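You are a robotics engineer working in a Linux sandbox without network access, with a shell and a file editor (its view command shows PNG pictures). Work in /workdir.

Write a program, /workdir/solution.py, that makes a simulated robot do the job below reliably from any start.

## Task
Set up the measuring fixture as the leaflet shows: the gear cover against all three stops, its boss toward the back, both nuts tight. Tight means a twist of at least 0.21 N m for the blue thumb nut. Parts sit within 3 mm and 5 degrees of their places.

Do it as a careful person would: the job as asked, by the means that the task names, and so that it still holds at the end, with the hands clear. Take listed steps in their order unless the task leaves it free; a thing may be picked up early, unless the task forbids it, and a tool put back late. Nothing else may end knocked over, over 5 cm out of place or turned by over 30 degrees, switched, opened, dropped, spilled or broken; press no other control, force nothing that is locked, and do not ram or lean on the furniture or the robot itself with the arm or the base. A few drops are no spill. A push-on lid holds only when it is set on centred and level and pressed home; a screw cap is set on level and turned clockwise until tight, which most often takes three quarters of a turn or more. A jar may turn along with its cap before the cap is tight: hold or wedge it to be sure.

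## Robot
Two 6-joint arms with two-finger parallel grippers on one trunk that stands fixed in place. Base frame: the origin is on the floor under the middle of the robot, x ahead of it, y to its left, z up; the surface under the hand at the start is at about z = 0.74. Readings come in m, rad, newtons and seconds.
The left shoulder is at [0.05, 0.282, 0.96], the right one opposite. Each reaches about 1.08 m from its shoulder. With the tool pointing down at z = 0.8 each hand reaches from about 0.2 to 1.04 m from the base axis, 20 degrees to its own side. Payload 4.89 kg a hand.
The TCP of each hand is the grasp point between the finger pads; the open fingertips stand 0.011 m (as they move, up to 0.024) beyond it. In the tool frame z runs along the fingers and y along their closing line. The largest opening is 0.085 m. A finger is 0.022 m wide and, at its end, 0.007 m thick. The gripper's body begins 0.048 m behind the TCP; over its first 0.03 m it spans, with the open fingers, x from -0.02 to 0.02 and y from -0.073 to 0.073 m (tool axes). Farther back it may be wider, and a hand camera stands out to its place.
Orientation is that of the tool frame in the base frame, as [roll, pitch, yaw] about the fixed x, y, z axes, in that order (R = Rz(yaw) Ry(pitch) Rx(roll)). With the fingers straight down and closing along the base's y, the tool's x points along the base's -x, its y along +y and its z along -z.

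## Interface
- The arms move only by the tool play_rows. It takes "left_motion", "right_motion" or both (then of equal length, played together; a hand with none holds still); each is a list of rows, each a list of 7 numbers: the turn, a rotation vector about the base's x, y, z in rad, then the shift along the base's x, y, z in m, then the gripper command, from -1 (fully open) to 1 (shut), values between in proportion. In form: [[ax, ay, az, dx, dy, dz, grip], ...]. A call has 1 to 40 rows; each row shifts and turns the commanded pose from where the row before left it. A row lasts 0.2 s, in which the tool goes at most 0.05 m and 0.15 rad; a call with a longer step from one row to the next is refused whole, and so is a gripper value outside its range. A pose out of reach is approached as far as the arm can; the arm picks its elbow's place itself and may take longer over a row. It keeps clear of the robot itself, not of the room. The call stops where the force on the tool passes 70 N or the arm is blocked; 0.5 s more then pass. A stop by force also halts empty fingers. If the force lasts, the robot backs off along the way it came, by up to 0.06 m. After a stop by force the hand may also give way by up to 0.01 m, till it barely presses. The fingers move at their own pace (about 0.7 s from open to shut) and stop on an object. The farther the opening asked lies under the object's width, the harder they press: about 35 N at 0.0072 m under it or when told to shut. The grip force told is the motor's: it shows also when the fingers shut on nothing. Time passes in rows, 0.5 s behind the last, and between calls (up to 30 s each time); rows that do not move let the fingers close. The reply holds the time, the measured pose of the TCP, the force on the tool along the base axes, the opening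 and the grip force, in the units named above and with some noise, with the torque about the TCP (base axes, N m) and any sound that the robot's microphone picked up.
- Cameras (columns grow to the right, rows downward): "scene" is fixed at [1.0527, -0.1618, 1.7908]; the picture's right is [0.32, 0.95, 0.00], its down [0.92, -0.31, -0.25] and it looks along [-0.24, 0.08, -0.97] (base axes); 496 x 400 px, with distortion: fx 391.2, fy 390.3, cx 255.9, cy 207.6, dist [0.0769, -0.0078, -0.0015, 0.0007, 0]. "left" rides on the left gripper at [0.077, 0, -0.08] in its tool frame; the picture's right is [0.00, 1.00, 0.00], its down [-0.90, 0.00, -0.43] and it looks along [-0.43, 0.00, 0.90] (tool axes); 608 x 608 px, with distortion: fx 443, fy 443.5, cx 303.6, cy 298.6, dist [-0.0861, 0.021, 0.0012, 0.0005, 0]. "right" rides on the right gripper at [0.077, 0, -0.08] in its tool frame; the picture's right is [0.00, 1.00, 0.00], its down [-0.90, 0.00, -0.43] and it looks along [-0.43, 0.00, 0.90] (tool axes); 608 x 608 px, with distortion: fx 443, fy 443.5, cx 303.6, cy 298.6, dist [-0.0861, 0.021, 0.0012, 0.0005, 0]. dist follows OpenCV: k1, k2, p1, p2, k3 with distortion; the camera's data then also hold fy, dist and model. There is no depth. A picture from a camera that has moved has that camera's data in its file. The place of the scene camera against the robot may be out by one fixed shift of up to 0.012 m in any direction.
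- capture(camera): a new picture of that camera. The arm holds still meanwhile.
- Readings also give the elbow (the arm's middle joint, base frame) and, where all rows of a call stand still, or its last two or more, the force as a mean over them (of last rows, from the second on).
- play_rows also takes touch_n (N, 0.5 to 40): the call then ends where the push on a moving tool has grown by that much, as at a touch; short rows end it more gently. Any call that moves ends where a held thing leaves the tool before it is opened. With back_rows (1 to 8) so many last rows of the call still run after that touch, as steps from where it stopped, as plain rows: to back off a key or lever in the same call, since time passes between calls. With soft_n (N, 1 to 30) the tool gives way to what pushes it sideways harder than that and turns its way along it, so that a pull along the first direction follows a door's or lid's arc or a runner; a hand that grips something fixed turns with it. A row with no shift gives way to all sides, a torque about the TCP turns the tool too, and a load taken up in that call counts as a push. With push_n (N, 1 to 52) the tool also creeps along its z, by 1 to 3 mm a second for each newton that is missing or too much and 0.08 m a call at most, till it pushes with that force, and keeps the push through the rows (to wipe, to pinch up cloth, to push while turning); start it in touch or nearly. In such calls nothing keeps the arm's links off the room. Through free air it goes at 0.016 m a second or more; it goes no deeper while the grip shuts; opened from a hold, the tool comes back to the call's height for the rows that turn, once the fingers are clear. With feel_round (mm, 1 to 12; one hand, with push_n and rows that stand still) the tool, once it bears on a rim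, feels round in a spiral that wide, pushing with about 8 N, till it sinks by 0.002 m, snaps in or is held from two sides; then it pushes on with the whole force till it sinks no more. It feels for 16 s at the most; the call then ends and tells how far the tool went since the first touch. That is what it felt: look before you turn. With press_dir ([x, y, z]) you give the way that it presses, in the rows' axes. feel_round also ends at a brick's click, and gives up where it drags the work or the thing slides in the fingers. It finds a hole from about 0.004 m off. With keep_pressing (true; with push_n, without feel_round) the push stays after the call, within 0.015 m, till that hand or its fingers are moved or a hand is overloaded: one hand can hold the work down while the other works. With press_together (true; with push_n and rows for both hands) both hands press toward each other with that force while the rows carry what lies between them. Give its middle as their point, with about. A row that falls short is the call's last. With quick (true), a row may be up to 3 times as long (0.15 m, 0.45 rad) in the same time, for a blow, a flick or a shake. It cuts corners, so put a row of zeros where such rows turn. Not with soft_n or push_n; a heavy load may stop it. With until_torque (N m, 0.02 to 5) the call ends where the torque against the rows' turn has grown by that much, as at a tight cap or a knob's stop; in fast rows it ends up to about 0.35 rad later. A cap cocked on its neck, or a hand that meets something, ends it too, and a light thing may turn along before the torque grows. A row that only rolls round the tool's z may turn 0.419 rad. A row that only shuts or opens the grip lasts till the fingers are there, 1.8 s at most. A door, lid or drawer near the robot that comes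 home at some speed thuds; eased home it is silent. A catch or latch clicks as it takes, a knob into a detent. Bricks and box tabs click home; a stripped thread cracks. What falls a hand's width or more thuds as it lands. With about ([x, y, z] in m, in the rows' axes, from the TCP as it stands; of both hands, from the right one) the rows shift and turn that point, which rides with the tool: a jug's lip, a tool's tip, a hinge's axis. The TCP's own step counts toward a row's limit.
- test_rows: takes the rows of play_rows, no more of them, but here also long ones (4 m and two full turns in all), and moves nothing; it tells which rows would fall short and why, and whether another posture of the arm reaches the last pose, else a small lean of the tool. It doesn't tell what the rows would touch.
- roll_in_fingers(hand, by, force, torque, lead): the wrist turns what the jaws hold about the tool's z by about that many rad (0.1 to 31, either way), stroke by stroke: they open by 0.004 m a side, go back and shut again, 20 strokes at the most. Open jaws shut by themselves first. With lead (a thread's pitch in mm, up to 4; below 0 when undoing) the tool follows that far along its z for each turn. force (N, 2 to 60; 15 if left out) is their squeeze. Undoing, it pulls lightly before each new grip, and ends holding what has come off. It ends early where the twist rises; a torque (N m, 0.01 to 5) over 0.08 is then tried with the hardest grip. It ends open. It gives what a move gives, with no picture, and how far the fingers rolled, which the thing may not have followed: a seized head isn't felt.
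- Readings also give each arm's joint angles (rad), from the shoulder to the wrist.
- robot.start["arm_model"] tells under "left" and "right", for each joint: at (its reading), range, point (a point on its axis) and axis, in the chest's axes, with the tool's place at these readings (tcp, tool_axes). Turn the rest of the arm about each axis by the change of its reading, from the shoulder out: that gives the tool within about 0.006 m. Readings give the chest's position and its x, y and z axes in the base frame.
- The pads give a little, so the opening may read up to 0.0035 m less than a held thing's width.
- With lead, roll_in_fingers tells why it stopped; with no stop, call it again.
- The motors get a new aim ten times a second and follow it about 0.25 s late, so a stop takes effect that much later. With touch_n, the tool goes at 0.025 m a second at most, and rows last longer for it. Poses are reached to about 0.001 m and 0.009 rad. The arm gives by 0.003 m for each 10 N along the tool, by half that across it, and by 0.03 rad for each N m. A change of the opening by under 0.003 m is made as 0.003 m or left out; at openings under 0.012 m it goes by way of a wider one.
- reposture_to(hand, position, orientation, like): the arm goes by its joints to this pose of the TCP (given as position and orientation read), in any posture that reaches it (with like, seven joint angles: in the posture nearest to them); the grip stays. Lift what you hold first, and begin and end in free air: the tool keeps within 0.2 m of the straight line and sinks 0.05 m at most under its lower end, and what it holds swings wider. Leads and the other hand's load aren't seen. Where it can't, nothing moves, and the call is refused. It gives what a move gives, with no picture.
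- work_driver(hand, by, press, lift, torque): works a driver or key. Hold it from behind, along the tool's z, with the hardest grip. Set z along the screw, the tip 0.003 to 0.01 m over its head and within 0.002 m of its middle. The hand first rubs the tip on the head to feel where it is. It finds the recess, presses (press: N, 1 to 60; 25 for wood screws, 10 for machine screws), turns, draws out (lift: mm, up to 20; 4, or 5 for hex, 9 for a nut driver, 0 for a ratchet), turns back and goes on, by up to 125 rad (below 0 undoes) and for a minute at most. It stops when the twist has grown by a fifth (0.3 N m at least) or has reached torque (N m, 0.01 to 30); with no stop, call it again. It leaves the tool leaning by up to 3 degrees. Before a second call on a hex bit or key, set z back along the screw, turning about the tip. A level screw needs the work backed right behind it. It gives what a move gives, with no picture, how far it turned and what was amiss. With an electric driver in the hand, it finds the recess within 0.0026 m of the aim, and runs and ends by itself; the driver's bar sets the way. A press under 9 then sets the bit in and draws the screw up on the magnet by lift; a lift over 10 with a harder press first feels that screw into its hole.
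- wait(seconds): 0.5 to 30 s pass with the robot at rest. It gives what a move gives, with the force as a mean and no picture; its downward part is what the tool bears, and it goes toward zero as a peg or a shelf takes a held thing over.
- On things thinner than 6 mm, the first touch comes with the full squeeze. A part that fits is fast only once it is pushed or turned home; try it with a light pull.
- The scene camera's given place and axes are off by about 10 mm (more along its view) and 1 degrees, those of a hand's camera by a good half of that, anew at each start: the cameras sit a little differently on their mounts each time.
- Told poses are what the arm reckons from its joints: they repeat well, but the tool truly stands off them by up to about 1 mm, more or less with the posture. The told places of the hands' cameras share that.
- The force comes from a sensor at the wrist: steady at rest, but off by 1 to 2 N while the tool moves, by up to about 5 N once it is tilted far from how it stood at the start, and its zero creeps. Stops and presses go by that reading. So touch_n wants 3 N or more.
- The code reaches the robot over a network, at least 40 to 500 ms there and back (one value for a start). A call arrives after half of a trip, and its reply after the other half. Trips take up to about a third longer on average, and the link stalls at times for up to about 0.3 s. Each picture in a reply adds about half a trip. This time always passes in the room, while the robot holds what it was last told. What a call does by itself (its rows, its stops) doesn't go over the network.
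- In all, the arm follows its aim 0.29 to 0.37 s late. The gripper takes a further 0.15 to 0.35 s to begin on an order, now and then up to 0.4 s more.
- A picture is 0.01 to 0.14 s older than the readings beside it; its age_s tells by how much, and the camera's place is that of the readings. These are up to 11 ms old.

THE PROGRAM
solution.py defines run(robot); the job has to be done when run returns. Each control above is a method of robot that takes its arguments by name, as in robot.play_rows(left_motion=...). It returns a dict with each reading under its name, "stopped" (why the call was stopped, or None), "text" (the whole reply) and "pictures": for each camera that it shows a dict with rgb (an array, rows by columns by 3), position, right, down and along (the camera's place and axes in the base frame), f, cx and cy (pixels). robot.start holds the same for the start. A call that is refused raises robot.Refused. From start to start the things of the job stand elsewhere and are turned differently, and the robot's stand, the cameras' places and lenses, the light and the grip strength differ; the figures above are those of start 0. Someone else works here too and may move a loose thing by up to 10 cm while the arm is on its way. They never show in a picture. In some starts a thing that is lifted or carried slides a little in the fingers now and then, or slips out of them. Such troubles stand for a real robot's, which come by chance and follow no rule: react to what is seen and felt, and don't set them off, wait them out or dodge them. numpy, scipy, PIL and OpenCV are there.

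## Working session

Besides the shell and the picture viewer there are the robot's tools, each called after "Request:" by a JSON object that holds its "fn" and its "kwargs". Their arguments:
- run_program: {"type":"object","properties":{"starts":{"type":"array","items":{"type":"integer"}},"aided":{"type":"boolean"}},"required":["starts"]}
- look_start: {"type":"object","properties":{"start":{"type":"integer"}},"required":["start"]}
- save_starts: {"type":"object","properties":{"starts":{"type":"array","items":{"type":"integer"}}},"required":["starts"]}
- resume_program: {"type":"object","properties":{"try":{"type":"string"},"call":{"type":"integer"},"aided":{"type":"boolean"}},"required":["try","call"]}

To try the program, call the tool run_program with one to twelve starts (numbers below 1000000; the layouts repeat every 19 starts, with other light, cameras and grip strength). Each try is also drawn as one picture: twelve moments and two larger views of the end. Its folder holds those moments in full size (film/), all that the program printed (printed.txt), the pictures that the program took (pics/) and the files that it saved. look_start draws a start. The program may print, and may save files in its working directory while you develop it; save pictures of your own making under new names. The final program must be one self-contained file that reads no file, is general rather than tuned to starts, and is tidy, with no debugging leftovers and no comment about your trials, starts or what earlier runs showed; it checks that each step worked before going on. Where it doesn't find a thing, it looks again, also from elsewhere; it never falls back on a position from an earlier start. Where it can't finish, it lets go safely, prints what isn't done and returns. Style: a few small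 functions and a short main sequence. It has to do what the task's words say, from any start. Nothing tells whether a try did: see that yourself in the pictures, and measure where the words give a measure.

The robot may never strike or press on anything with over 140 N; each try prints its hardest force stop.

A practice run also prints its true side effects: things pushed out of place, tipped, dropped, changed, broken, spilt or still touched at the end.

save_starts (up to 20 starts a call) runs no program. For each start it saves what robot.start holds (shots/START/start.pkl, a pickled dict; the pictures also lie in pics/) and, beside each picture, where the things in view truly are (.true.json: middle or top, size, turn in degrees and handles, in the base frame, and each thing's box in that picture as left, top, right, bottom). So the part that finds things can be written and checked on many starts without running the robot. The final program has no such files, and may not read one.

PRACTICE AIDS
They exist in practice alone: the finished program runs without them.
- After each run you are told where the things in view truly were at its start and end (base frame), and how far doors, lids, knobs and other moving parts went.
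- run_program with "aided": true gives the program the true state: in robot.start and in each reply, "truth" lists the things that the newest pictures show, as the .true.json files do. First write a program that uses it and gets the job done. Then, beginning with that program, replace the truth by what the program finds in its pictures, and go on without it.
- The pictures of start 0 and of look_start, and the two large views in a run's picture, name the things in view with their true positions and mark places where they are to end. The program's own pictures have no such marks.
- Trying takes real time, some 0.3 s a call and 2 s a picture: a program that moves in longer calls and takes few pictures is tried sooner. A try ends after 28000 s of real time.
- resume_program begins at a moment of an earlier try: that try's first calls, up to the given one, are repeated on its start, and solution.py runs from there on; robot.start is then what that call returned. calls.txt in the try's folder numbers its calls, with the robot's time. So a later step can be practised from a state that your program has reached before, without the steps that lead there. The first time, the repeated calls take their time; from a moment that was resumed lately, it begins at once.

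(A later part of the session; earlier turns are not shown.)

```bash
cd /workdir; for k in 3 4; do echo == $k; grep -v "^#" runs/013_start$k/trace.txt | sed -n '/^gaps/,$p' | grep -E "clamp|lowered|felt|MISHAP" | cut -c1-130 | head -60; done
```

```text
== 3
PLAN strap clamp right 4.0 22 36 [ 0.  0. -1.] [ 15.02 -60.     0.  ]
check strap clamp 0.89 1 [ 0.01 -0.02 -0.18] [-0.05  0.12  0.07]
held strap clamp 0.35 [-0.53 -0.64 -0.01] [ 0.02 -0.04 -0.13]
lowered 0.2
check strap clamp 0.75 1 [ 0.02 -0.02 -0.03] [-0.01 -0.02  0.21]
PLAN strap clamp right 44.5 14 28 [ 0.34 -0.01 -0.94] [ 135.64 -332.7    -5.  ]
check strap clamp 0.75 1 [-1.16 -1.17 -0.23] [0.12 0.18 0.02]
MISHAP the fingers did not get hold of a strap clamp
found strap clamp [ 188.54 -214.43  -13.58] [ 1.   -0.04  0.  ] 0.8 2 -0.6
PLAN strap clamp right 47.3 14 28 [ 0.34 -0.01 -0.94] [ 135.64 -332.7    -5.  ]
check strap clamp 0.75 1 [-0.43 -0.05 -0.2 ] [0.11 0.16 0.39]
MISHAP the fingers did not get hold of a strap clamp
found strap clamp [ 189.54 -212.84  -13.27] [ 1.   -0.03  0.  ] 0.92 2 -0.3
PLAN strap clamp right 46.3 14 28 [ 0.34 -0.01 -0.94] [ 135.64 -332.7    -5.  ]
check strap clamp 0.66 1 [-1.05  0.51 -0.06] [ 0.05  0.02 -0.31]
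MISHAP the fingers did not get hold of a strap clamp
found strap clamp [ 188.5  -211.55  -13.84] [ 1.   -0.04 -0.  ] 0.86 2 -0.9
PLAN strap clamp right 51.0 10 40 [ 0.15  0.32 -0.93] [ 118.08 -299.97   -5.  ]
check strap clamp 0.59 1 [ 0.24 -1.03 -0.19] [-0.38 -0.12 -0.51]
held strap clamp 0.67 [-0.85 -0.71  0.06] [ 0.02 -1.39 -0.17]
lowered 0.3
check strap clamp 0.92 1 [-1.02 -0.23 -0.15] [-0.11  0.43  0.04]
PLAN strap clamp right 24.9 72 85 [-0.    0.82 -0.58] [  66.55 -139.5   -16.  ]
check strap clamp 0.54 1 [1.17 1.06 0.01] [ 0.02 -0.01 -0.15]
held strap clamp 0.66 [-1.71 -0.32  4.94] [ 0.01 14.15 -0.06]
held strap clamp 0.69 [-0.04 -0.23  0.02] [ 0.01 -0.06 -0.02]
lowered 10.9
felt [ 4.92  0.51 10.74]
held strap clamp 0.73 [-0.59 -0.04 -0.11] [-0.12  0.46  0.32]
MISHAP the strap clamp can't be put down as it is held
found strap clamp [ 119.73 -320.48   -3.56] [-0.01 -1.    0.  ] 0.83 2 1.4
PLAN strap clamp right 27.7 72 85 [ 0.    0.34 -0.94] [  63.06 -247.98  -16.  ]
check strap clamp 0.67 1 [ 1.46 -0.34 -0.15] [ 0.23 -0.1  -0.01]
held strap clamp 0.92 [-1.18 -0.62  2.59] [ 0.02 -0.3   0.14]
lowered -0.8
check strap clamp 0.8 1 [ 0.82 -0.26 -0.21] [ 0.1  -0.04 -0.19]
PLAN strap clamp right 10.9 22 36 [-0.17  0.   -0.98] [14.98 60.    0.  ]
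check strap clamp 0.98 1 [-0.75 -1.25 -0.18] [-0.03  0.06 -0.12]
held strap clamp 0.71 [-0.5  -0.7   0.14] [-0.03  0.08 -0.06]
MISHAP the strap clamp can't be put down as it is held
found strap clamp [  61.37 -248.97    4.1 ] [-0. -0.  1.] 0.97 6 0.1
PLAN strap clamp right 13.2 22 36 [-0.34  0.   -0.94] [14.98 60.    0.  ]
check strap clamp 0.93 1 [-0.58 -1.19 -0.15] [-0.03 -0.05 -0.05]
held strap clamp 0.84 [-0.31 -0.7   0.09] [-0.02  0.15 -0.15]
lowered -0.2
check strap clamp 0.88 1 [ 0.1   0.1  -0.15] [-0.07  0.04 -0.05]
lowered 12.2
felt [ 0.7   0.47 -0.27]
lowered 0.6
check strap clamp 0.8 2 [ 0.36  0.14 -0.11] [0.65 0.01 0.22]
check strap clamp 0.96 2 [ 0.6  -0.72 -0.52] [-1.2  -0.11 -0.33]
check strap clamp 0.95 2 [ 0.02  0.64 -0.21] [-0.12 -0.38 -0.31]
check strap clamp 0.88 2 [0.08 0.02 0.12] [ 0.26 -0.55  0.31]
== 4
PLAN strap clamp right 4.0 22 36 [-0. -0. -1.] [ 15.04 -59.99   0.  ]
check strap clamp 0.92 1 [-0.78  0.74 -0.24] [0.09 0.13 0.11]
held strap clamp 0.48 [0.28 0.21 0.13] [ 0.07 -0.01 -0.24]
lowered 10.0
felt [-0.76  0.31  0.12]
check strap clamp 0.86 1 [-0.24 -0.23 -0.2 ] [-0.11 -0.04 -0.97]
PLAN strap clamp right 18.3 22 52 [ 0.06  0.   -1.  ] [-95.54 184.53 -26.47]
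check strap clamp 0.99 1 [-1.3   0.35 -0.18] [-0.24 -0.02  0.29]
held strap clamp 0.9 [-1.7   0.09 10.63] [ 0.01 13.22 -0.07]
MISHAP the strap clamp can't be put down as it is held
found strap clamp [ 168.19 -325.75  -11.46] [ 0.58 -0.07  0.81] 0.8 2 -0.6
PLAN strap clamp right 20.9 22 52 [ 0.07 -0.01 -1.  ] [-95.54 184.53 -26.47]
check strap clamp 0.99 1 [-0.6   0.53 -0.2 ] [ 0.07  0.08 -0.38]
held strap clamp 0.91 [-3.01  0.09  7.89] [-0.04 10.44  0.33]
MISHAP the strap clamp can't be put down as it is held
found strap clamp [ 168.05 -325.73  -12.01] [ 0.59 -0.06  0.81] 0.85 2 -1.3
PLAN strap clamp right 20.0 22 52 [ 0.24 -0.04 -0.97] [-90.14 182.29 -26.47]
check strap clamp 0.7 1 [-0.49  0.07 -0.16] [ 0.09 -0.11 -0.78]
held strap clamp 0.81 [0.11 0.13 0.69] [ 0.   -0.94  0.05]
lowered 0.2
check strap clamp 0.62 1 [ 0.03  1.04 -0.08] [ 0.04 -0.04  0.43]
PLAN strap clamp left 5.6 22 36 [ 0.   -0.31 -0.95] [14.96 60.01  0.  ]
check strap clamp 0.88 1 [ 0.62 -0.74 -0.13] [-0.25  0.05  0.01]
held strap clamp 0.74 [ 0.05 -0.47  0.13] [-0.05  0.23 -0.03]
lowered 0.3
check strap clamp 0.84 1 [ 0.48  0.15 -0.16] [ 0.1 -0.  -0.1]
lowered -0.1
lowered -0.3
check strap clamp 0.8 2 [0.41 0.27 0.03] [ 0.86 -0.26  0.31]
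check strap clamp 0.95 2 [ 0.42 -0.08 -0.24] [-0.92 -0.35 -0.17]
check strap clamp 0.95 2 [ 0.06  0.87 -0.29] [-0.01 -0.13 -0.37]
check strap clamp 0.91 2 [ 0.08 -0.18  0.04] [ 0.18 -0.23  0.18]
```

```bash
cd /workdir; ls; ls dev dev/src; wc -l dev/src/*; cat dev/build.py
```

```text
__pycache__
dev
pics
runs
shots
solution.py
start0
dev:
a.png
a.txt
b.png
b.txt
base.py
build.py
c.png
cal0.py
cal1.py
cal_cam.pkl
cal_tcp.pkl
col.py
exp_full.py
exp_nut.py
exp_survey.py
hooks.py
lib.py
m1.py
m2.py
m3.py
main.py
meas.py
mont.py
src
src_v1
t0.png
t1.png
t_cal.py
t_dry.py
t_held0.py
t_leaf.py
t_pics.py
t_plan.py
t_scene.py
t_scene2.py
t_see.py
t_show.py
t_sum.py
t_twin.py
t_why.py
worlds.pkl

dev/src:
p1_base.py
p2_view.py
p3_kinds.py
p4_see.py
p5_arm.py
p6_world.py
p7_plan.py
p8_act.py
p9_main.py
  140 dev/src/p1_base.py
  160 dev/src/p2_view.py
  138 dev/src/p3_kinds.py
  185 dev/src/p4_see.py
  184 dev/src/p5_arm.py
  184 dev/src/p6_world.py
  130 dev/src/p7_plan.py
  241 dev/src/p8_act.py
  138 dev/src/p9_main.py
 1500 total
import glob, sys
src=''.join(open(f).read() for f in sorted(glob.glob('/workdir/dev/src/p*.py')))
if len(sys.argv)==1: src=''.join(l for l in src.splitlines(True) if '# DEV' not in l)
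for f in sys.argv[1:]: src+=open('/workdir/dev/'+f).read()
open('/workdir/solution.py','w').write(src)
print(len(src.splitlines()),'lines')
```

```bash
cd /workdir/dev/src; cat p1_base.py p2_view.py p3_kinds.py
```

```text
"""Set up the measuring fixture: rests, stops, gear cover, strap clamps, thumb nuts.

Lengths are in millimetres and angles in radians. A frame is a 4 x 4 matrix.
"""
from collections import namedtuple
from contextlib import suppress
from dataclasses import dataclass, field

import sys  # DEV
import cv2
import numpy as np
from numpy.linalg import inv, norm
from scipy.optimize import least_squares
from scipy.spatial.transform import Rotation

RESTS, STOPS, STUDS = ("B3", "B5", "C4"), ("C2", "D3", "D5"), ("B2", "B6")
TABLE_Z = 740.0
PLATE_Z = TABLE_Z + 24


class Mishap(Exception):
    """A step went otherwise than planned; it may be tried again."""


# ---------------------------------------------------------------- frames and solids

X, Y, Z = np.eye(3)
Solid = namedtuple("Solid", "frame half round")


def frame(place=(0, 0, 0), turn=(0, 0, 0)):
    """One frame, or an array of them, from places and rotation vectors."""
    place, turn = np.broadcast_arrays(place, turn)
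    result = np.tile(np.eye(4), place.shape[:-1] + (1, 1))
    result[..., :3, :3] = Rotation.from_rotvec(np.array(turn).reshape(-1, 3)).as_matrix().reshape(*turn.shape, 3)
    result[..., :3, 3] = place
    return result


def turned(axis, angle):
    return frame(turn=np.multiply.outer(angle, axis))


def shifted(frames, by):
    return frame(by) @ frames


def apply(frames, points):
    return points @ frames[..., :3, :3].swapaxes(-1, -2) + frames[..., None, :3, 3]


def turn_between(a, b):
    return Rotation.from_matrix(b[:3, :3] @ a[:3, :3].T).as_rotvec()


def aligning(a, b):
    """The shortest turn that takes direction a to direction b."""
    axis = np.cross(a, b)
    return unit(axis) * np.arctan2(norm(axis), np.dot(a, b))


def unit(vectors):
    return vectors / (norm(vectors, axis=-1, keepdims=True) + 1e-9)


def circle(count):
    return np.arange(count) * 2 * np.pi / count


def box(low, high):
    return Solid(frame(np.add(low, high) / 2), np.subtract(high, low) / 2, False)


def drum(radius, bottom, top, x=0, y=0):
    return box((x - radius, y - radius, bottom), (x + radius, y + radius, top))._replace(round=True)


def placed(where, solids):
    return [solid._replace(frame=where @ solid.frame) for solid in solids]


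def corners(solid):
    """Points whose convex hull is the solid; drums have bevelled rims."""
    if not solid.round:
        signs = np.array([(i, j, k) for i in (-1, 1) for j in (-1, 1) for k in (-1, 1)])
        return apply(solid.frame, signs * solid.half)
    radius, _, half = solid.half
    rims = [(radius - 0.8, half), (radius, half - 0.8), (radius, 0.8 - half), (radius - 0.8, -half)]
    points = [(r * np.cos(a), r * np.sin(a), z) for r, z in rims for a in circle(32)]
    return apply(solid.frame, np.array(points))


def gaps(balls, solids, horizon=10):
    """The gap, up to the horizon, between each ball (x, y, z, radius) and the nearest solid."""
    flat = balls.reshape(-1, 4)
    result = np.full(len(flat), float(horizon))
    low, high = (flat[:, :3] - flat[:, 3:]).T.copy(), (flat[:, :3] + flat[:, 3:]).T.copy()
    for solid in solids:
        middle, span = solid.frame[:3, 3:], np.abs(solid.frame[:3, :3]) @ solid.half[:, None] + horizon
        near = np.flatnonzero(((low < middle + span) & (high > middle - span)).all(0))
        local = np.abs((flat[near, :3] - middle.T) @ solid.frame[:3, :3])
        if solid.round:
            local[:, 0], local[:, 1] = np.hypot(local[:, 0], local[:, 1]), 0
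        over = local - solid.half
        gap = norm(np.maximum(over, 0), axis=1) + np.minimum(over.max(1), 0) - flat[near, 3]
        result[near] = np.minimum(result[near], gap)
    return result.reshape(balls.shape[:-1])


def hidden(eye, points, solids):
    """Which points have the bounding box of a solid between them and the eye."""
    if not solids:
        return np.zeros(len(points), bool)
    local = apply(inv([solid.frame for solid in solids]), np.vstack([eye, points]))
    half = np.array([solid.half for solid in solids])[:, None]
    start, run = local[:, :1], local[:, 1:] - local[:, :1] + 1e-9
    near, far = (-half - start) / run, (half - start) / run
    enter, leave = np.minimum(near, far).max(2), np.maximum(near, far).min(2)
    return ((enter < leave) & (leave > 0) & ((1 - enter) * norm(run, axis=2) > 2.5)).any(0)


# ---------------------------------------------------------------- the kit, in the plate's frame

def hole(name):
    return np.array([45.0 - 30 * "ABCD".index(name[0]), 30.0 * (int(name[1]) - 4), 0])


HOLES = np.array([hole(r + c) for r in "ABCD" for c in "1234567" if r + c not in STUDS])
RACK_HOLES = np.array([(x, y, -2.0) for x in (-90, -20) for y in (-290, -235, -180)])
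BLOCKS = np.array([(75.0, -148, 14), (75.0, -248, 14)])
BOARD_Z = -16
KIT = [
    box((-900, -900, -100), (900, 900, TABLE_Z - PLATE_Z)),
    box((-160, -360, -24), (160, 360, BOARD_Z)),
    box((-68, -110, BOARD_Z), (68, 110, 0)),
    *[drum(4, 0, 60, *hole(name)[:2]) for name in STUDS],
    *[box((x - 14, -315, BOARD_Z), (x + 14, -155, -2)) for x in (-90, -20)],
    *[box((x - 14, y - 10, BOARD_Z), (x + 14, y + 10, z)) for x, y, z in BLOCKS],
]
LEAFLET_WIDTH, LEAFLET_DEPTH, LEAFLET_RIDGE = 420, 193, np.array([-152.0, 0, 263])


# ---------------------------------------------------------------- cameras

CAMERA_MOUNT = frame((77, 0, -80), -np.arcsin(0.43) * Y) @ turned(Z, np.pi / 2)


class View:
    """One picture with its lens and the place of its camera."""

    def __init__(self, picture, hand=None):
        axes = np.array([picture["right"], picture["down"], picture["along"]]).T
        self.told = frame(np.multiply(picture["position"], 1000), Rotation.from_matrix(axes).as_rotvec())
        self.camera = self.told @ hand.mount if hand else self.told
        self.hand, self.opening = hand, hand.opening() if hand else None
        self.focus = np.array([picture["f"], picture["fy"]])
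        self.centre = np.array([picture["cx"], picture["cy"]])
        self.dist = np.array(picture["dist"], float)
        self.rgb = np.asarray(picture["rgb"], np.float32)
        self.grey = self.rgb.mean(2)
        self.holes, self.maps = (np.zeros((0, 3)), np.zeros((0, 2))), {}

    @property
    def eye(self):
        return self.camera[:3, 3]

    @property
    def tool(self):
        return self.camera @ inv(CAMERA_MOUNT @ self.hand.mount)

    def project(self, points, camera=None):
        camera = self.camera if camera is None else camera
        local = (points - camera[:3, 3]) @ camera[:3, :3]
        u, v = np.moveaxis(np.clip(local[..., :2] / np.maximum(local[..., 2:], 1), -1.5, 1.5), -1, 0)
        k1, k2, p1, p2 = self.dist[:4]
        r = u * u + v * v
        radial = 1 + k1 * r + k2 * r * r + 2 * (p1 * v + p2 * u)
        return np.stack([u * radial + p2 * r, v * radial + p1 * r], -1) * self.focus + self.centre

    def ray(self, pixel):
        flat = np.reshape((pixel - self.centre) / self.focus, (1, 1, 2))
        return unit(self.camera[:3, :3] @ np.append(cv2.undistortPoints(flat, np.eye(3), self.dist), 1))

    def ground(self, pixel, z):
        ray = self.ray(pixel)
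        return self.eye + ray * (z - self.eye[2]) / ray[2]

    def inside(self, pixels, margin=2):
        return ((pixels > margin) & (pixels < np.subtract(self.grey.shape[::-1], margin + 1))).all(-1)


def sample(image, pixels):
    """Image values at a two-dimensional array of pixel places."""
    return cv2.remap(image, pixels.astype(np.float32), None, cv2.INTER_LINEAR, borderMode=cv2.BORDER_REPLICATE)


def grid(xs, ys):
    return np.stack(np.meshgrid(xs, ys, [0.0], indexing="ij"), -1)[:, :, 0]


# ---------------------------------------------------------------- the plate and the leaflet

def find_plate(view, guess, reach, swing):
    """Match the plate's pattern of holes within reach and swing of a guess; None if it isn't there."""
    def detail(image):
        return cv2.GaussianBlur(image, None, 1.0) - cv2.GaussianBlur(image, None, 4.0)

    near = grid(np.arange(-100, 101, 2), np.arange(-140, 141, 2))
    wide = grid(np.arange(-100 - reach, 101 + reach, 2), np.arange(-140 - reach, 141 + reach, 2))
    seen = detail(np.log(sample(view.grey, view.project(apply(guess, wide))) + 60))
    best = (0.3, None)
    for angle in np.arange(-swing, swing + 0.01, 0.025):
        points = near @ turned(Z, angle)[:3, :3]
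        on_plate = (np.abs(points[..., :2]) < (68, 110)).all(-1)
        in_hole = norm(points[:, :, None] - HOLES, axis=-1).min(-1) < 4.2
        pattern = detail((0.3 * on_plate - 1.0 * in_hole).astype(np.float32))
        _, score, _, (j, i) = cv2.minMaxLoc(cv2.matchTemplate(seen, pattern, cv2.TM_CCOEFF_NORMED))
        if score > best[0]:
            best = (score, guess @ frame((2 * i - reach, 2 * j - reach, 0), angle * Z))
    return best[1]


def find_holes(view, plate):
    """The empty holes that show in a close view: their places on the plate, and their pixels."""
    patch = grid(np.arange(-7, 7.1, 0.5), np.arange(-7, 7.1, 0.5)).reshape(-1, 3)
    radius = norm(patch, axis=1)
    middles = HOLES.copy()
    for _ in range(3):
        pixels = view.project(apply(plate, middles[:, None] + patch))
        grey = sample(view.grey, pixels)
        rim = grey[:, (radius > 5.5) & (radius < 6.5)]
        bright = np.median(rim, axis=1, keepdims=True) + 1
        dark = np.clip((0.85 - grey / bright) / 0.4, 0, 1) * (radius < 6)
        middles += dark @ patch / (dark.sum(1, keepdims=True) + 1e-6)
    good = ((np.abs(dark.sum(1) / 4 / (np.pi * 16) - 1.05) < 0.25) & (rim.min(1) > 0.7 * bright[:, 0])
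            & view.inside(pixels).all(1) & (norm(middles - HOLES, axis=1) < 5))
    return HOLES[good], view.project(apply(plate, middles[good]))


def hole_errors(view, plate, camera):
    places, pixels = view.holes
    return view.project(apply(plate, places), camera) - pixels


def tie_to_holes(view, plate):
    """Correct the place of a view's camera by the plate's holes, where these show."""
    def camera(x):
        return view.camera @ frame(x[:3], 0.003 * x[3:])

    view.holes = find_holes(view, plate)
    if len(view.holes[0]) >= 3:
        view.camera = camera(least_squares(lambda x: np.r_[x, 2 * hole_errors(view, plate, camera(x)).ravel()],
                                           np.zeros(6), loss="soft_l1").x)


def calibrate(views, plate, hands):
    """Fit the plate's frame and the mount of each hand's camera to the holes seen. Returns the plate.

    A miss common to all holes of one view counts little: the arm stands a little off its told pose.
    """
    def unpack(x):
        mounts = {hand: frame(8 * m[:3], 0.015 * m[3:]) for hand, m in zip(hands, x[4:].reshape(-1, 6))}
        return plate @ frame(15 * x[:3], 0.03 * x[3] * Z), mounts

    def errors(x):
        fitted, mounts = unpack(x)
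        misses = [hole_errors(v, fitted, v.told @ mounts[v.hand]) for v in views if len(v.holes[0])]
        return np.concatenate([x] + [3 * (m - 0.92 * m.mean(0)).ravel() for m in misses])

    plate, mounts = unpack(least_squares(errors, np.zeros(4 + 6 * len(hands)), loss="soft_l1").x)
    for hand in hands:
        hand.mount = mounts[hand]
    for view in views:
        view.camera = view.told @ view.hand.mount
    return plate


def find_leaflet(views, guess, reach, step, swing):
    """The frame of the printed page's foot, by the bright rim of that page, within reach and swing of a guess."""
    share = np.linspace(0.03, 0.97, 20)[:, None]
    side, slope = LEAFLET_WIDTH / 2 * Y, LEAFLET_RIDGE
    foot = side * (2 * share - 1)
    rim = np.vstack([foot, foot + slope, share * slope + side, share * slope - side])
    inward = np.repeat([unit(slope), -unit(slope), -Y, Y], len(share), axis=0) * step

    def contrast(view, frames):
        points = apply(guess, rim)
        shown = view.inside(view.project(points), 30) & ~hidden(view.eye, points, fingers(view))
        inner, outer = (sample(view.rgb.min(2), view.project(apply(frames, rim + s * inward))) for s in (0.8, -1.2))
        return (np.clip(inner - outer, -30, 30) + 0.06 * step * inner) @ (shown | (view.hand is None))

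    offsets = grid(*[np.arange(-r, r + 1, step) for r in reach]).reshape(-1, 3)
    frames = [shifted(guess @ turned(Z, a), offsets) for a in np.arange(-swing, swing + 0.001, step / 200)]
    return np.concatenate(frames)[np.concatenate([sum(contrast(v, f) for v in views) for f in frames]).argmax()]


def leaflet_solids(where, margin):
    pages = [(foot, LEAFLET_RIDGE - foot) for foot in (0 * X, -LEAFLET_DEPTH * X)]
    return [Solid(where @ frame(foot + slope / 2, np.arctan2(slope[0], slope[2]) * Y),
                  np.array([4, LEAFLET_WIDTH, norm(slope)]) / 2 + margin, False) for foot, slope in pages]


# ---------------------------------------------------------------- the parts and how they can be held

DOWN = turned(Y, np.pi)
PAD = 11
Grasp = namedtuple("Grasp", "frame width cost")


def tip_reach(opening):
    """How far the fingertips stand beyond the tool's point."""
    return np.sqrt(57.15 ** 2 - (opening / 2 - 4.9) ** 2) - 32


def pinch(x, z, tilt, width):
    """The tool with its fingertips at (x, 0, z), closing along y and tilted about y."""
    return frame((x, 0, z), (np.pi - tilt) * Y) @ frame(-tip_reach(width) * Z)


def both_ways(grasps):
    return [grasp._replace(frame=grasp.frame @ flip) for grasp in grasps for flip in turned(Z, [0, np.pi])]


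def moved(grasps, frames, cost=0):
    return [Grasp(where @ grasp.frame, grasp.width, grasp.cost + cost) for where in frames for grasp in grasps]


def deep_grasps(width, floor, tilts):
    """Grasps from above, with the pads' lowest corner at the floor."""
    return [Grasp(pinch(6 * np.sin(t), floor + PAD * abs(np.sin(t)), t, width), width, 0.6 * abs(t))
            for t in np.radians(tilts)]


def side_grasps(width, floor, side, slants):
    """Slanted grasps that also end at that side, so they clear the ground under a part that lies."""
    return [Grasp(pinch(side - PAD * np.cos(t), floor + PAD * np.sin(t), t, width), width, 2)
            for t in np.radians(slants)]


def round_grasps(width, bottom, top, floor):
    """From above; slanted, to set it upright; and from either end or by its ends, to move it as it lies."""
    upright = side_grasps(width, floor - 3.5, width / 2 - 2, (25, 35, 45, 55, 65))
    lying = [g for z in range(-10, top - 8, 7) for g in side_grasps(width, z, width / 2 - 2, (60, 75, 90))]
    lying += moved(lying + upright[2:], [frame(top * Z, np.pi * X)])
    ends = moved(deep_grasps(top - bottom, -6, (-30, 0, 30)), [frame((top + bottom) / 2 * Z, np.pi / 2 * X)], 4)
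    return deep_grasps(width, floor, range(-40, 41, 10)) + both_ways(upright + moved(lying, [frame()], 1.5) + ends)


def clamp_grasps():
    """Across the heel or the bar; and, for one on its side, from end to end or by the bar's or heel's thickness."""
    heel = [Grasp(pinch(-25 + 9 * np.sin(t), 33 - 9 * np.cos(t), t, 22), 22, 0) for t in np.radians(range(-90, 91, 10))]
    back = [Grasp(pinch(-20, 18, t, 22), 22, 2) for t in np.radians((70, 80, 90))]
    bar = moved(deep_grasps(22, 30, (-30, 0, 30)), frame(np.outer((-6, 16), X)), 2.5)
    sides = turned(X, [np.pi / 2, -np.pi / 2])
    ends = moved(side_grasps(72, 19, 8.5, (35, 45, 55, 70, 90)), frame(-2 * X, np.outer([1, -1], np.pi / 2 * Z)), 1)
    thin = moved(deep_grasps(10, -8, range(-40, 41, 20)), frame((16, 0, 35)) @ sides, 4)
    thin += moved(deep_grasps(14, -8, range(-40, 41, 20)), frame((-31, 0, 12)) @ sides @ turned(Z, np.pi / 2), 4)
    return both_ways(heel + back + bar + ends + thin)


def ratio(a, b):
    return (a - b) / (a + b + 20)


def redness(r, g, b):
    return (ratio(r, g) - ratio(g, b).clip(0) - 0.04) / 0.3


def yellowness(r, g, b):
    return (ratio(g, b) - np.abs(ratio(r, g)) - 0.07) / 0.16


def tealness(r, g, b):
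    return (np.minimum(ratio(g, r), 0.3 + 2 * ratio(g, b)) - 0.04) / 0.24


def blueness(r, g, b):
    return (ratio(b, g) - 0.05) / 0.18


def blackness(r, g, b):
    return (110 - np.maximum(r, np.maximum(g, b))) / 70


@dataclass(eq=False)
class Kind:
    name: str
    count: int
    colour: object      # about 1 on the part and 0 off it, from red, green and blue
    body: list          # the solids that have this colour
    grasps: list
    postures: list      # the ways it may lie, apart from its heading; the first is the likeliest
    stable: list        # the ways it may be laid on the board
    depth: float        # how far it goes into or over something at its place
    seats: list = field(default_factory=list)       # spare places where it stays upright
    shank: list = field(default_factory=list)
    round: bool = False
    twin: object = None         # a move that leaves its coloured outline as it is,
    mark: object = None         # and a solid whose edges tell the two apart

    def __post_init__(self):
        self.solids = self.body + self.shank
        self.pieces = [corners(solid) for solid in self.body]
        points = np.vstack(self.pieces)
        self.middle = (points.min(0) + points.max(0)) / 2
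        self.radius = norm(points - self.middle, axis=1).max()


def peg(name, colour, height):
    shank = drum(3.75, -12, 0)
    return Kind(name, 3, colour, [drum(8, 0, height)], round_grasps(16, -12, height, height - 15),
                turned(Y, [0, 1.0, np.pi / 2]), turned(Y, [np.pi / 2]), 12, frame(RACK_HOLES), [shank],
                round=True, twin=frame(height * Z, np.pi * X), mark=shank)


REST, STOP = peg("rest peg", yellowness, 18), peg("stop peg", redness, 30)
COVER = Kind("gear cover", 1, tealness, [box((-48, -32, 0), (48, 32, 12)), drum(16, 12, 28, 4, 12)],
             moved(deep_grasps(32, 15, range(-30, 31, 15)), frame((4, 12, 0), np.outer(circle(24), Z))),
             turned(Y, [0, 0.1]), [frame()], 42, twin=turned(Z, np.pi), mark=drum(9.5, 27, 29, 4, 12))
CLAMP = Kind("strap clamp", 2, blackness, [box((-38, -11, 30), (34, 11, 40)), box((-38, -11, 0), (-24, 11, 30))],
             clamp_grasps(), [*turned(Y, [0, 0.49]), *turned(X, circle(4)[1:])],
             [turned(Y, 0.49), turned(X, np.pi / 2), turned(X, -np.pi / 2)], 30,
             [frame(block, angle * Z) @ frame((-12, 0, -30)) for block in BLOCKS for angle in circle(8)])
NUT = Kind("thumb nut", 2, blueness, [drum(13.6, 4, 17), drum(10, 0, 4)], round_grasps(28, 0, 17, 4),
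           turned(Y, [0, np.pi / 2, np.pi]), [frame(), turned(Y, np.pi / 2)], 12.5, round=True)
KINDS = REST, STOP, COVER, CLAMP, NUT


@dataclass(eq=False)
class Part:
    kind: Kind
    frame: np.ndarray
    place: object = None        # the place in the fixture that it has taken
    tight: bool = False

    @property
    def middle(self):
        return apply(self.frame, self.kind.middle[None])[0]
```

```bash
cd /workdir/dev/src; cat p4_see.py p5_arm.py
```

```text
# ---------------------------------------------------------------- finding parts in pictures

FREE, LEVEL = (8, 8, 8, 0.2, 0.2, 0.2), (8, 8, 8, 0.002, 0.002, 0.2)
STEADY, PLACED = (2, 2, 0.4, 0.01, 0.01, 0.05), (2, 2, 1, 0.02, 0.02, 0.05)
HELD, SLID = (1.2, 1, 0.5, 0.006, 0.015, 0.01), (3, 1, 3, 0.006, 0.1, 0.05)


def silhouette(view, pieces, where):
    mask = np.zeros(view.grey.shape, np.uint8)
    for piece in pieces:
        hull = cv2.convexHull(view.project(apply(where, piece)).astype(np.float32))
        cv2.fillConvexPoly(mask, (hull * 16).astype(np.int32), 1, shift=4)
    return mask


def fingers(view):
    return placed(view.tool, finger_solids(view.opening)) if view.hand else []


def colour_map(view, kind):
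    if kind not in view.maps:
        smooth = cv2.GaussianBlur(view.rgb, None, 0.7) * 165 / np.median(view.grey[:380])
        view.maps[kind] = kind.colour(*np.moveaxis(smooth, 2, 0)).clip(0, 1).astype(np.float32)
    return view.maps[kind]


def outline(view, pieces, where, blockers):
    """The visible points of a shape's outline, in its own frame, and their outward normals in the picture."""
    points, normals = [], []
    for piece in pieces:
        flat = view.project(apply(where, piece))
        ring = cv2.convexHull(flat.astype(np.float32), returnPoints=False)[:, 0]
        ring = np.append(ring, ring[0])
        runs = np.diff(flat[ring], axis=0)
        along = np.append(0, np.cumsum(norm(runs, axis=1)))
        at = np.linspace(0, along[-1], int(np.clip(along[-1] / 3, 12, 150)) + 2)[1:-1]
        points.append(np.stack([np.interp(at, along, c) for c in piece[ring].T], 1))
        normals.append(unit(runs[np.searchsorted(along, at) - 1]) @ [[0, -1], [1, 0]])
    points, normals = np.vstack(points), np.vstack(normals)
    pixels = view.project(apply(where, points))
    keep = ((sample(silhouette(view, pieces, where), (pixels + 2.5 * normals)[None])[0] == 0)
            & view.inside(pixels, 5) & ~hidden(view.eye, apply(where, points), blockers + fingers(view)))
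    return points[keep], normals[keep]


def find_edges(view, kind, pixels, normals, reach):
    """How far along each normal the part's colour ends, and whether it does so at all."""
    def along(offsets):
        return pixels[:, None] + offsets[..., None] * normals[:, None]

    steps = np.arange(-reach - 2, reach + 3.0)
    profile = sample(colour_map(view, kind), along(steps))
    drops = profile[:, :-4] - profile[:, 4:]
    offsets = steps[2:-2][(drops - 0.3 * np.abs(steps[2:-2]) / reach).argmax(1)]
    for _ in range(3):
        rgb = sample(view.rgb, along(offsets[:, None] + np.linspace(-2.5, 2.5, 11)))
        rgb -= rgb[:, -2:].mean(1, keepdims=True)
        inner = rgb[:, :2].mean(1, keepdims=True)
        share = ((rgb * inner).sum(2) / ((inner ** 2).sum(2) + 1)).clip(0, 1)
        offsets = offsets + (share.mean(1) - 0.5) * 5.5
    return offsets, drops.max(1) > 0.3


def refine(kind, guess, views, blockers, slack=FREE, axes=np.eye(4)):
    """Fit the part's outline to the pictures. Returns its frame and the share of the outline that fits.

    slack is the doubt in the guess: shifts along the given axes, then turns about them.
    """
    pivot = axes.copy()
    pivot[:3, 3] = Part(kind, guess).middle
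    x = np.zeros(6)
    for reach in (12, 8, 5, 4, 3, 3):
        steps = (x + np.vstack([np.zeros(6), 1e-3 * np.eye(6)])) * slack
        trials = pivot @ frame(steps[:, :3], steps[:, 3:]) @ inv(pivot) @ guess
        rows, fits = [np.c_[np.eye(6), -x]], [np.zeros(1, bool)]
        for view in views:
            points, normals = outline(view, kind.pieces, trials[0], blockers)
            if len(points) >= 8:
                pixels = view.project(apply(trials, points))
                offsets, found = find_edges(view, kind, pixels[0], normals, reach)
                slopes = 1e3 * ((pixels[1:] - pixels[0]) * normals).sum(2).T
                grain = norm(pivot[:3, 3] - view.eye) / view.focus[0]
                weights = found / np.sqrt(1 + (offsets * 3 / reach) ** 4) * min(10, 9 * grain) / np.sqrt(len(points))
                rows.append(np.c_[slopes, offsets] * weights[:, None])
                fits.append(found & (np.abs(offsets) < max(1.5, 0.6 / grain)))
        rows = np.vstack(rows)
        x = x + np.linalg.lstsq(rows[:, :6], rows[:, 6], rcond=None)[0]
    return trials[0], np.concatenate(fits).mean()


def mark_shown(kind, where, views, blockers):
    """The evidence that the edges of the kind's mark lie where this frame puts them."""
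    evidence = 0
    for view in views:
        own = placed(where, [box(*np.add(s.frame[:3, 3], np.outer((-1, 1), s.half - (1.5, 1.5, 0.5))))
                             for s in kind.body])
        points, normals = outline(view, [corners(kind.mark)], where, blockers + own)
        if len(points):
            across = view.project(apply(where, points))[:, None] + np.arange(-3, 3.1)[:, None] * normals[:, None]
            rgb = np.log(sample(view.rgb, across) + 20)
            steps = (rgb[:, 2:] - rgb[:, :-2])[:, 1:-1]
            evidence += (np.abs(steps).max((1, 2)).clip(0, 0.2) - 0.08).sum()
    return evidence


def best_shift(view, signed, kind, where):
    """Slide the part's silhouette over a map that is 1 on its colour and -1 elsewhere: score, middle's pixel."""
    mask = silhouette(view, kind.pieces, where)
    x, y, w, h = cv2.boundingRect(mask)
    middle = Part(kind, where).middle
    reach = int(view.focus[0] * (10 + kind.radius / 2) / norm(middle - view.eye))
    if not w:
        return 0, view.project(middle)
    patch = cv2.getRectSubPix(signed, (w + 2 * reach, h + 2 * reach), (x + (w - 1) / 2, y + (h - 1) / 2))
    scores = cv2.matchTemplate(patch, mask[y:y + h, x:x + w].astype(np.float32), cv2.TM_CCORR)
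    _, score, _, at = cv2.minMaxLoc(scores)
    return score / reach ** 2, view.project(middle) + at - reach


def fit_near(kind, spot, maps, blockers):
    """Try each posture and heading about a spot in the views' signed maps. Returns a frame and its fit."""
    def guess(posture, angle):
        where = frame(spot, angle * Z) @ posture @ frame(-kind.middle)
        scores, pixels = zip(*[best_shift(view, signed, kind, where) for view, signed in maps.items()])
        across = [np.eye(3) - np.outer(*[view.ray(pixel)] * 2) for view, pixel in zip(maps, pixels)]
        pulls = [a @ (view.eye - spot) for a, view in zip(across, maps)]
        return sum(scores), shifted(where, np.linalg.solve(sum(across) + 0.003 * np.eye(3), sum(pulls)))

    views, results = list(maps), []
    for rank, posture in enumerate(kind.postures):
        headings = circle(1 if kind.round and abs(posture[2, 2]) > 0.99 else 24)
        slack = LEVEL if np.abs(posture[2, :3]).max() > 0.999 else FREE
        for _, where in sorted((guess(posture, angle) for angle in headings), key=lambda g: -g[0])[:2]:
            where, fit = refine(kind, where, views, blockers, slack)
            results.append((fit - 0.05 * (rank > 0) - 0.1 * (slack is FREE), slack, where))
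    _, slack, where = max(results, key=lambda result: result[0])
    if kind.mark:
        where = max((where, where @ kind.twin), key=lambda w: mark_shown(kind, w, views, blockers) + 3 * w[2, 2])
    return refine(kind, where, views, blockers, slack)


def blobs(view, signed, kind, blockers):
    """Patches of about the part's size: how far off the picture's middle, the spot on the table, the mask."""
    solid = cv2.morphologyEx((signed > 0).astype(np.uint8), cv2.MORPH_OPEN, np.ones((3, 3)))
    count, labels, stats, middles = cv2.connectedComponentsWithStats(solid)
    for k in range(1, count):
        spot = view.ground(middles[k], PLATE_Z - 3)
        share = stats[k, 4] / np.pi / (view.focus[0] * kind.radius / norm(spot - view.eye)) ** 2
        if 0.08 < share < 2 and 0 < view.eye[2] - spot[2] > 0.45 * norm(spot - view.eye):
            if not hidden(view.eye, spot[None] + 10 * Z, blockers)[0]:
                yield norm(middles[k] - view.centre), spot, view, labels == k


def find_parts(kind, count, views, known, blockers):
    """Look for so many more parts of a kind, beside the known ones."""
    def erase(mask_of):
        for view, signed in maps.items():
            signed[cv2.dilate(mask_of(view), np.ones((5, 5))) > 0] = -0.3

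    def shows(view, spot):
        points = spot + kind.radius * 0.6 * np.vstack([X, -X, Y, -Y]) + 8 * Z
        return view.inside(view.project(points)).all() and not hidden(view.eye, points, blockers + fingers(view)).any()

    maps, found = {view: 2 * colour_map(view, kind) - 1 for view in views}, []
    erase(lambda view: silhouette(view, [corners(s) for s in fingers(view)], np.eye(4)))
    for part in known:
        erase(lambda view: silhouette(view, part.kind.pieces, part.frame))
    seeds = sorted((seed for view in views for seed in blobs(view, maps[view], kind, blockers)), key=lambda s: s[0])
    for _, spot, seen_in, mask in 2 * seeds:
        if len(found) == count or (maps[seen_in][mask] > 0).mean() < 0.35:
            continue
        usable = sorted((v for v in views if shows(v, spot)), key=lambda v: norm(v.eye - spot))
        if len(usable) < 2:
            continue
        where, fit = fit_near(kind, spot, {view: maps[view] for view in usable[:4]}, blockers)
        part = Part(kind, where)
        if fit > 0.5 and -22 < part.middle[2] - PLATE_Z < 70:
            part.fit = fit, len(usable)  # DEV
            found.append(part)
            erase(lambda view: silhouette(view, kind.pieces, where))
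        else:
            maps[seen_in][mask] = -0.3
    return found


# ---------------------------------------------------------------- arms

UPPER_ARM, FOREARM, ARM_OFFSET, WRIST_LINK, HAND_LENGTH = 425, 392, 134, 100, 242
REACH, WRIST_RANGE, WIDEST = 806, 2.95, 85


def hand_balls(opening):
    """Balls (x, y, z, radius) in the tool's frame that cover the hand, with a margin."""
    h, tip = opening / 2, tip_reach(opening)
    half = [(x, h + 3.5, tip - z, 4) for x in (-8.5, 0, 8.5) for z in (2.5, 11, 20, 30)]
    half += [(0, h + 7.5, tip - z, 8) for z in (12, 24, 36)] + [(x, h + 7, tip - 47, 10) for x in (-12, 12)]
    half += [(0, h + 24, tip - 52, 15), (0, h / 2 + 42, -54, 17), (0, 58, -80, 22), (0, 28, -67, 28)]
    middle = [(0, 0, -67, 28), (-42, 0, -95, 26), (-42, 0, -112, 26), (82, 0, -97, 30), (52, 0, -105, 22)]
    middle += [(0, 0, z, 50) for z in (-120, -155, -190, -225, -255)]
    return np.vstack([half, np.multiply(half, (1, -1, 1, 1)), middle])


def finger_solids(opening):
    h, tip = opening / 2, tip_reach(opening)
    half = [((-11, h - 1.5, tip - 38), (11, h + 7, tip)), ((-8, h + 1, tip - 42), (8, h + 14, tip - 6)),
            ((-20, h, -72), (20, h + 15, tip - 39)), ((-14, h, -72), (14, h + 38, tip - 42))]
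    return placed(turned(Z, np.pi), [box(*b) for b in half]) + [box(*b) for b in half]


def part_balls(kind):
    return np.array([(*point, 1.0) for solid in kind.solids for point in np.vstack([
        apply(solid.frame, grid(*[np.linspace(-h, h, int(h / 5) + 2) * (0.75 if solid.round else 1)
                                  for h in solid.half[:2]]).reshape(-1, 3) + s * solid.half[2] * Z)
        for s in (-1, 1)])])


def moved_balls(frames, balls):
    places = apply(frames, balls[:, :3])
    return np.concatenate([places, np.broadcast_to(balls[:, 3:], places.shape[:-1] + (1,))], -1)


class Arm:
    """The posture that an arm takes, elbow up, for each of a row of tool frames."""

    def __init__(self, hand, tools):
        along = tools[:, :3, 2]
        centre = tools[:, :3, 3] - HAND_LENGTH * along
        x, y, _ = (centre - hand.shoulder).T
        pan = np.arctan2(y, x) + hand.outward * np.arcsin(ARM_OFFSET / np.hypot(x, y).clip(200))
        self.ahead = np.stack([np.cos(pan), np.sin(pan), 0 * pan], 1)
        across = np.cross(Z, self.ahead)
        link = np.cross(along, across)
        upright, link = norm(link, axis=1), unit(link)
        out = hand.outward * across
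        wrist = centre - WRIST_LINK * link + ARM_OFFSET * out
        r, h = ((wrist - hand.shoulder) * self.ahead).sum(1), wrist[:, 2] - hand.shoulder[2]
        span = np.hypot(r, h)
        bend = np.arccos(((UPPER_ARM ** 2 + span ** 2 - FOREARM ** 2) / (2 * UPPER_ARM * span)).clip(-1, 1))
        lift = (np.arctan2(h, r) + bend)[:, None]
        elbow = hand.shoulder + UPPER_ARM * (np.cos(lift) * self.ahead + np.sin(lift) * Z)
        self.spare = np.where((upright > 0.35) & (r > 180), REACH - span, -1e3)
        self.roll = np.arctan2((link * tools[:, :3, 1]).sum(1), -(link * tools[:, :3, 0]).sum(1))
        spine = [(centre - WRIST_LINK / 2 * link, 62)] + [(wrist - d * out, 70) for d in (-20, 40, 95, 150)]
        spine += [(wrist + s * (elbow - wrist), 66) for s in np.linspace(0.12, 0.88, 7)]
        spine += [(elbow - d * out, 80) for d in (0, 70, 140)]
        self.balls = np.stack([np.c_[points, np.full(len(points), radius)] for points, radius in spine], 1)


def body_gaps(hand, tools, balls, solids):
    return gaps(np.concatenate([moved_balls(tools, balls), Arm(hand, tools).balls], 1), solids)


def strain(hand, tools, opening, solids):
    """What it costs to stand in each tool frame: infinite if out of reach or in a collision."""
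    arm = Arm(hand, tools)
    cost = (np.exp(-arm.spare.clip(0) / 12) * 3 + 0.03 * arm.roll ** 2 + (np.abs(arm.roll) > 2.75)
            + 2 * np.arccos(-tools[:, 2, 2].clip(-1, 1)) ** 2)
    cost[(arm.spare < 0) | (np.abs(arm.roll) > WRIST_RANGE) | (tools[:, 2, 2] > -0.3)] = np.inf
    free = np.isfinite(cost)
    gap = body_gaps(hand, tools[free], hand_balls(opening), solids)
    cost[free] += np.where(gap.min(1) < -0.6, np.inf, norm(3 * np.exp(-gap / 2.5), axis=1))
    return cost


def glide(a, b, laps=0):
    """Closely spaced tool frames from a to b; the tool leans over directly and rolls by so many extra laps."""
    leans = [aligning(-Z, f[:3, 2]) for f in (a, b)]
    spins = [(frame(turn=-lean) @ f)[:2, 1] for lean, f in zip(leans, (a, b))]
    spins = np.unwrap([np.arctan2(-x, y) for x, y in spins]) + (0, 2 * np.pi * laps)
    turn = norm(leans[1] - leans[0]) + abs(spins[1] - spins[0])
    count = 3 * int(max(norm(b[:3, 3] - a[:3, 3]) / 46, turn / 0.145) + 1) + 1
    return (frame(np.linspace(a[:3, 3], b[:3, 3], count), np.linspace(*leans, count))
            @ turned(Z, np.linspace(*spins, count)) @ DOWN)


def within_reach(hand, tools):
    for _ in range(3):
        arm = Arm(hand, tools)
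        tools = shifted(tools, arm.ahead * arm.spare.clip(-100, 0)[:, None])
    return tools


def route(hand, target, balls, solids):
    """The lowest clear way to the target, as legs up, across and down."""
    start = hand.aim
    laps = min((0, 1, -1), key=lambda n: np.abs(np.unwrap(Arm(hand, glide(start, target, n)).roll)).max().round(3))
    best = (-np.inf, None)
    for lift in range(0, 330, 15):
        level = min(start[2, 3], target[2, 3]) + lift
        ends = [shifted(f, Z * max(0, level - f[2, 3])) for f in (start, target)]
        across = within_reach(hand, glide(*ends, laps))
        legs = glide(start, across[0]), across, glide(across[-1], target)
        up, over, down = (body_gaps(hand, leg, balls, solids).min(1) for leg in legs)
        room = min(over.min() - 9, up.min() - min(up[0] - 1, 0), down.min() - min(down[-1] - 1, 0))
        best = max(best, (room, legs), key=lambda pair: pair[0])
        if room >= 0:
            break
    if best[0] < -8:
        raise Mishap("no clear way for the arm")
    return best[1]


class Hand:
    """One arm with its gripper and camera. aim is the frame that the tool was last told to take."""

    def __init__(self, robot, side):
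        self.robot, self.side, self.outward = robot, side, 1 if side == "left" else -1
        self.shoulder = 1000 * np.add(robot.start["chest position"], robot.start["arm_model"][side]["point"][0])
        self.home = frame(self.shoulder + (500, 110 * self.outward, 160)) @ DOWN
        self.reply, self.mount, self.bias = robot.start, np.eye(4), np.zeros(3)
        self.aim, self.grip = self.tool(), -1.0

    def read(self, name):
        return np.array(self.reply[f"{self.side}_{name}"], float)

    def tool(self):
        turn = Rotation.from_euler("xyz", self.read("orientation")).as_rotvec()
        return frame(1000 * self.read("position") + self.bias, turn)

    def opening(self):
        return 1000 * float(self.read("grip_width"))

    def rows(self, frames, step=49, swing=0.149):
        rows = []
        for target in frames:
            turn, shift = turn_between(self.aim, target), target[:3, 3] - self.aim[:3, 3]
            count = int(max(norm(shift) / step, norm(turn) / swing)) + 1
            rows += [[*(turn / count), *(shift / count / 1000), self.grip]] * count
            self.aim = target
        return rows

    def grip_rows(self, opening):
        self.grip = float(np.clip(1 - 2 * opening / WIDEST, -1, 1))
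        return self.rows([self.aim])

    def play(self, rows, quick=False, **guards):
        """Returns whether the rows were stopped, which only a guarded move may be."""
        for first in range(0, len(rows), 40):
            motion = np.array(rows[first:first + 40], float).tolist()
            try:
                self.reply = self.robot.play_rows(**{f"{self.side}_motion": motion}, quick=quick, **guards)
            except self.robot.Refused as refusal:
                self.aim = self.tool()
                raise Mishap(str(refusal)) from refusal
            if self.reply["stopped"]:
                self.aim = self.tool()
                if not guards:
                    raise Mishap(self.reply["stopped"])
                return True
        return False

    def move(self, target, step=49, **guards):
        return self.play(self.rows([target], step), **guards)

    def travel(self, target, solids, load=()):
        balls = np.vstack([hand_balls(self.opening()), *load])
        legs = [leg for leg in route(self, target, balls, solids) if not np.allclose(leg[0], leg[-1], atol=1e-3)]
        self.play([row for leg in legs for row in self.rows([*leg[3::3], leg[-1]])])

    def set_opening(self, opening):
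        self.play(self.grip_rows(opening))

    def holds(self, width):
        return -3.5 < self.opening() - width < 2

    def capture(self):
        return View(self.robot.capture(camera=self.side)["pictures"][self.side], self)
```

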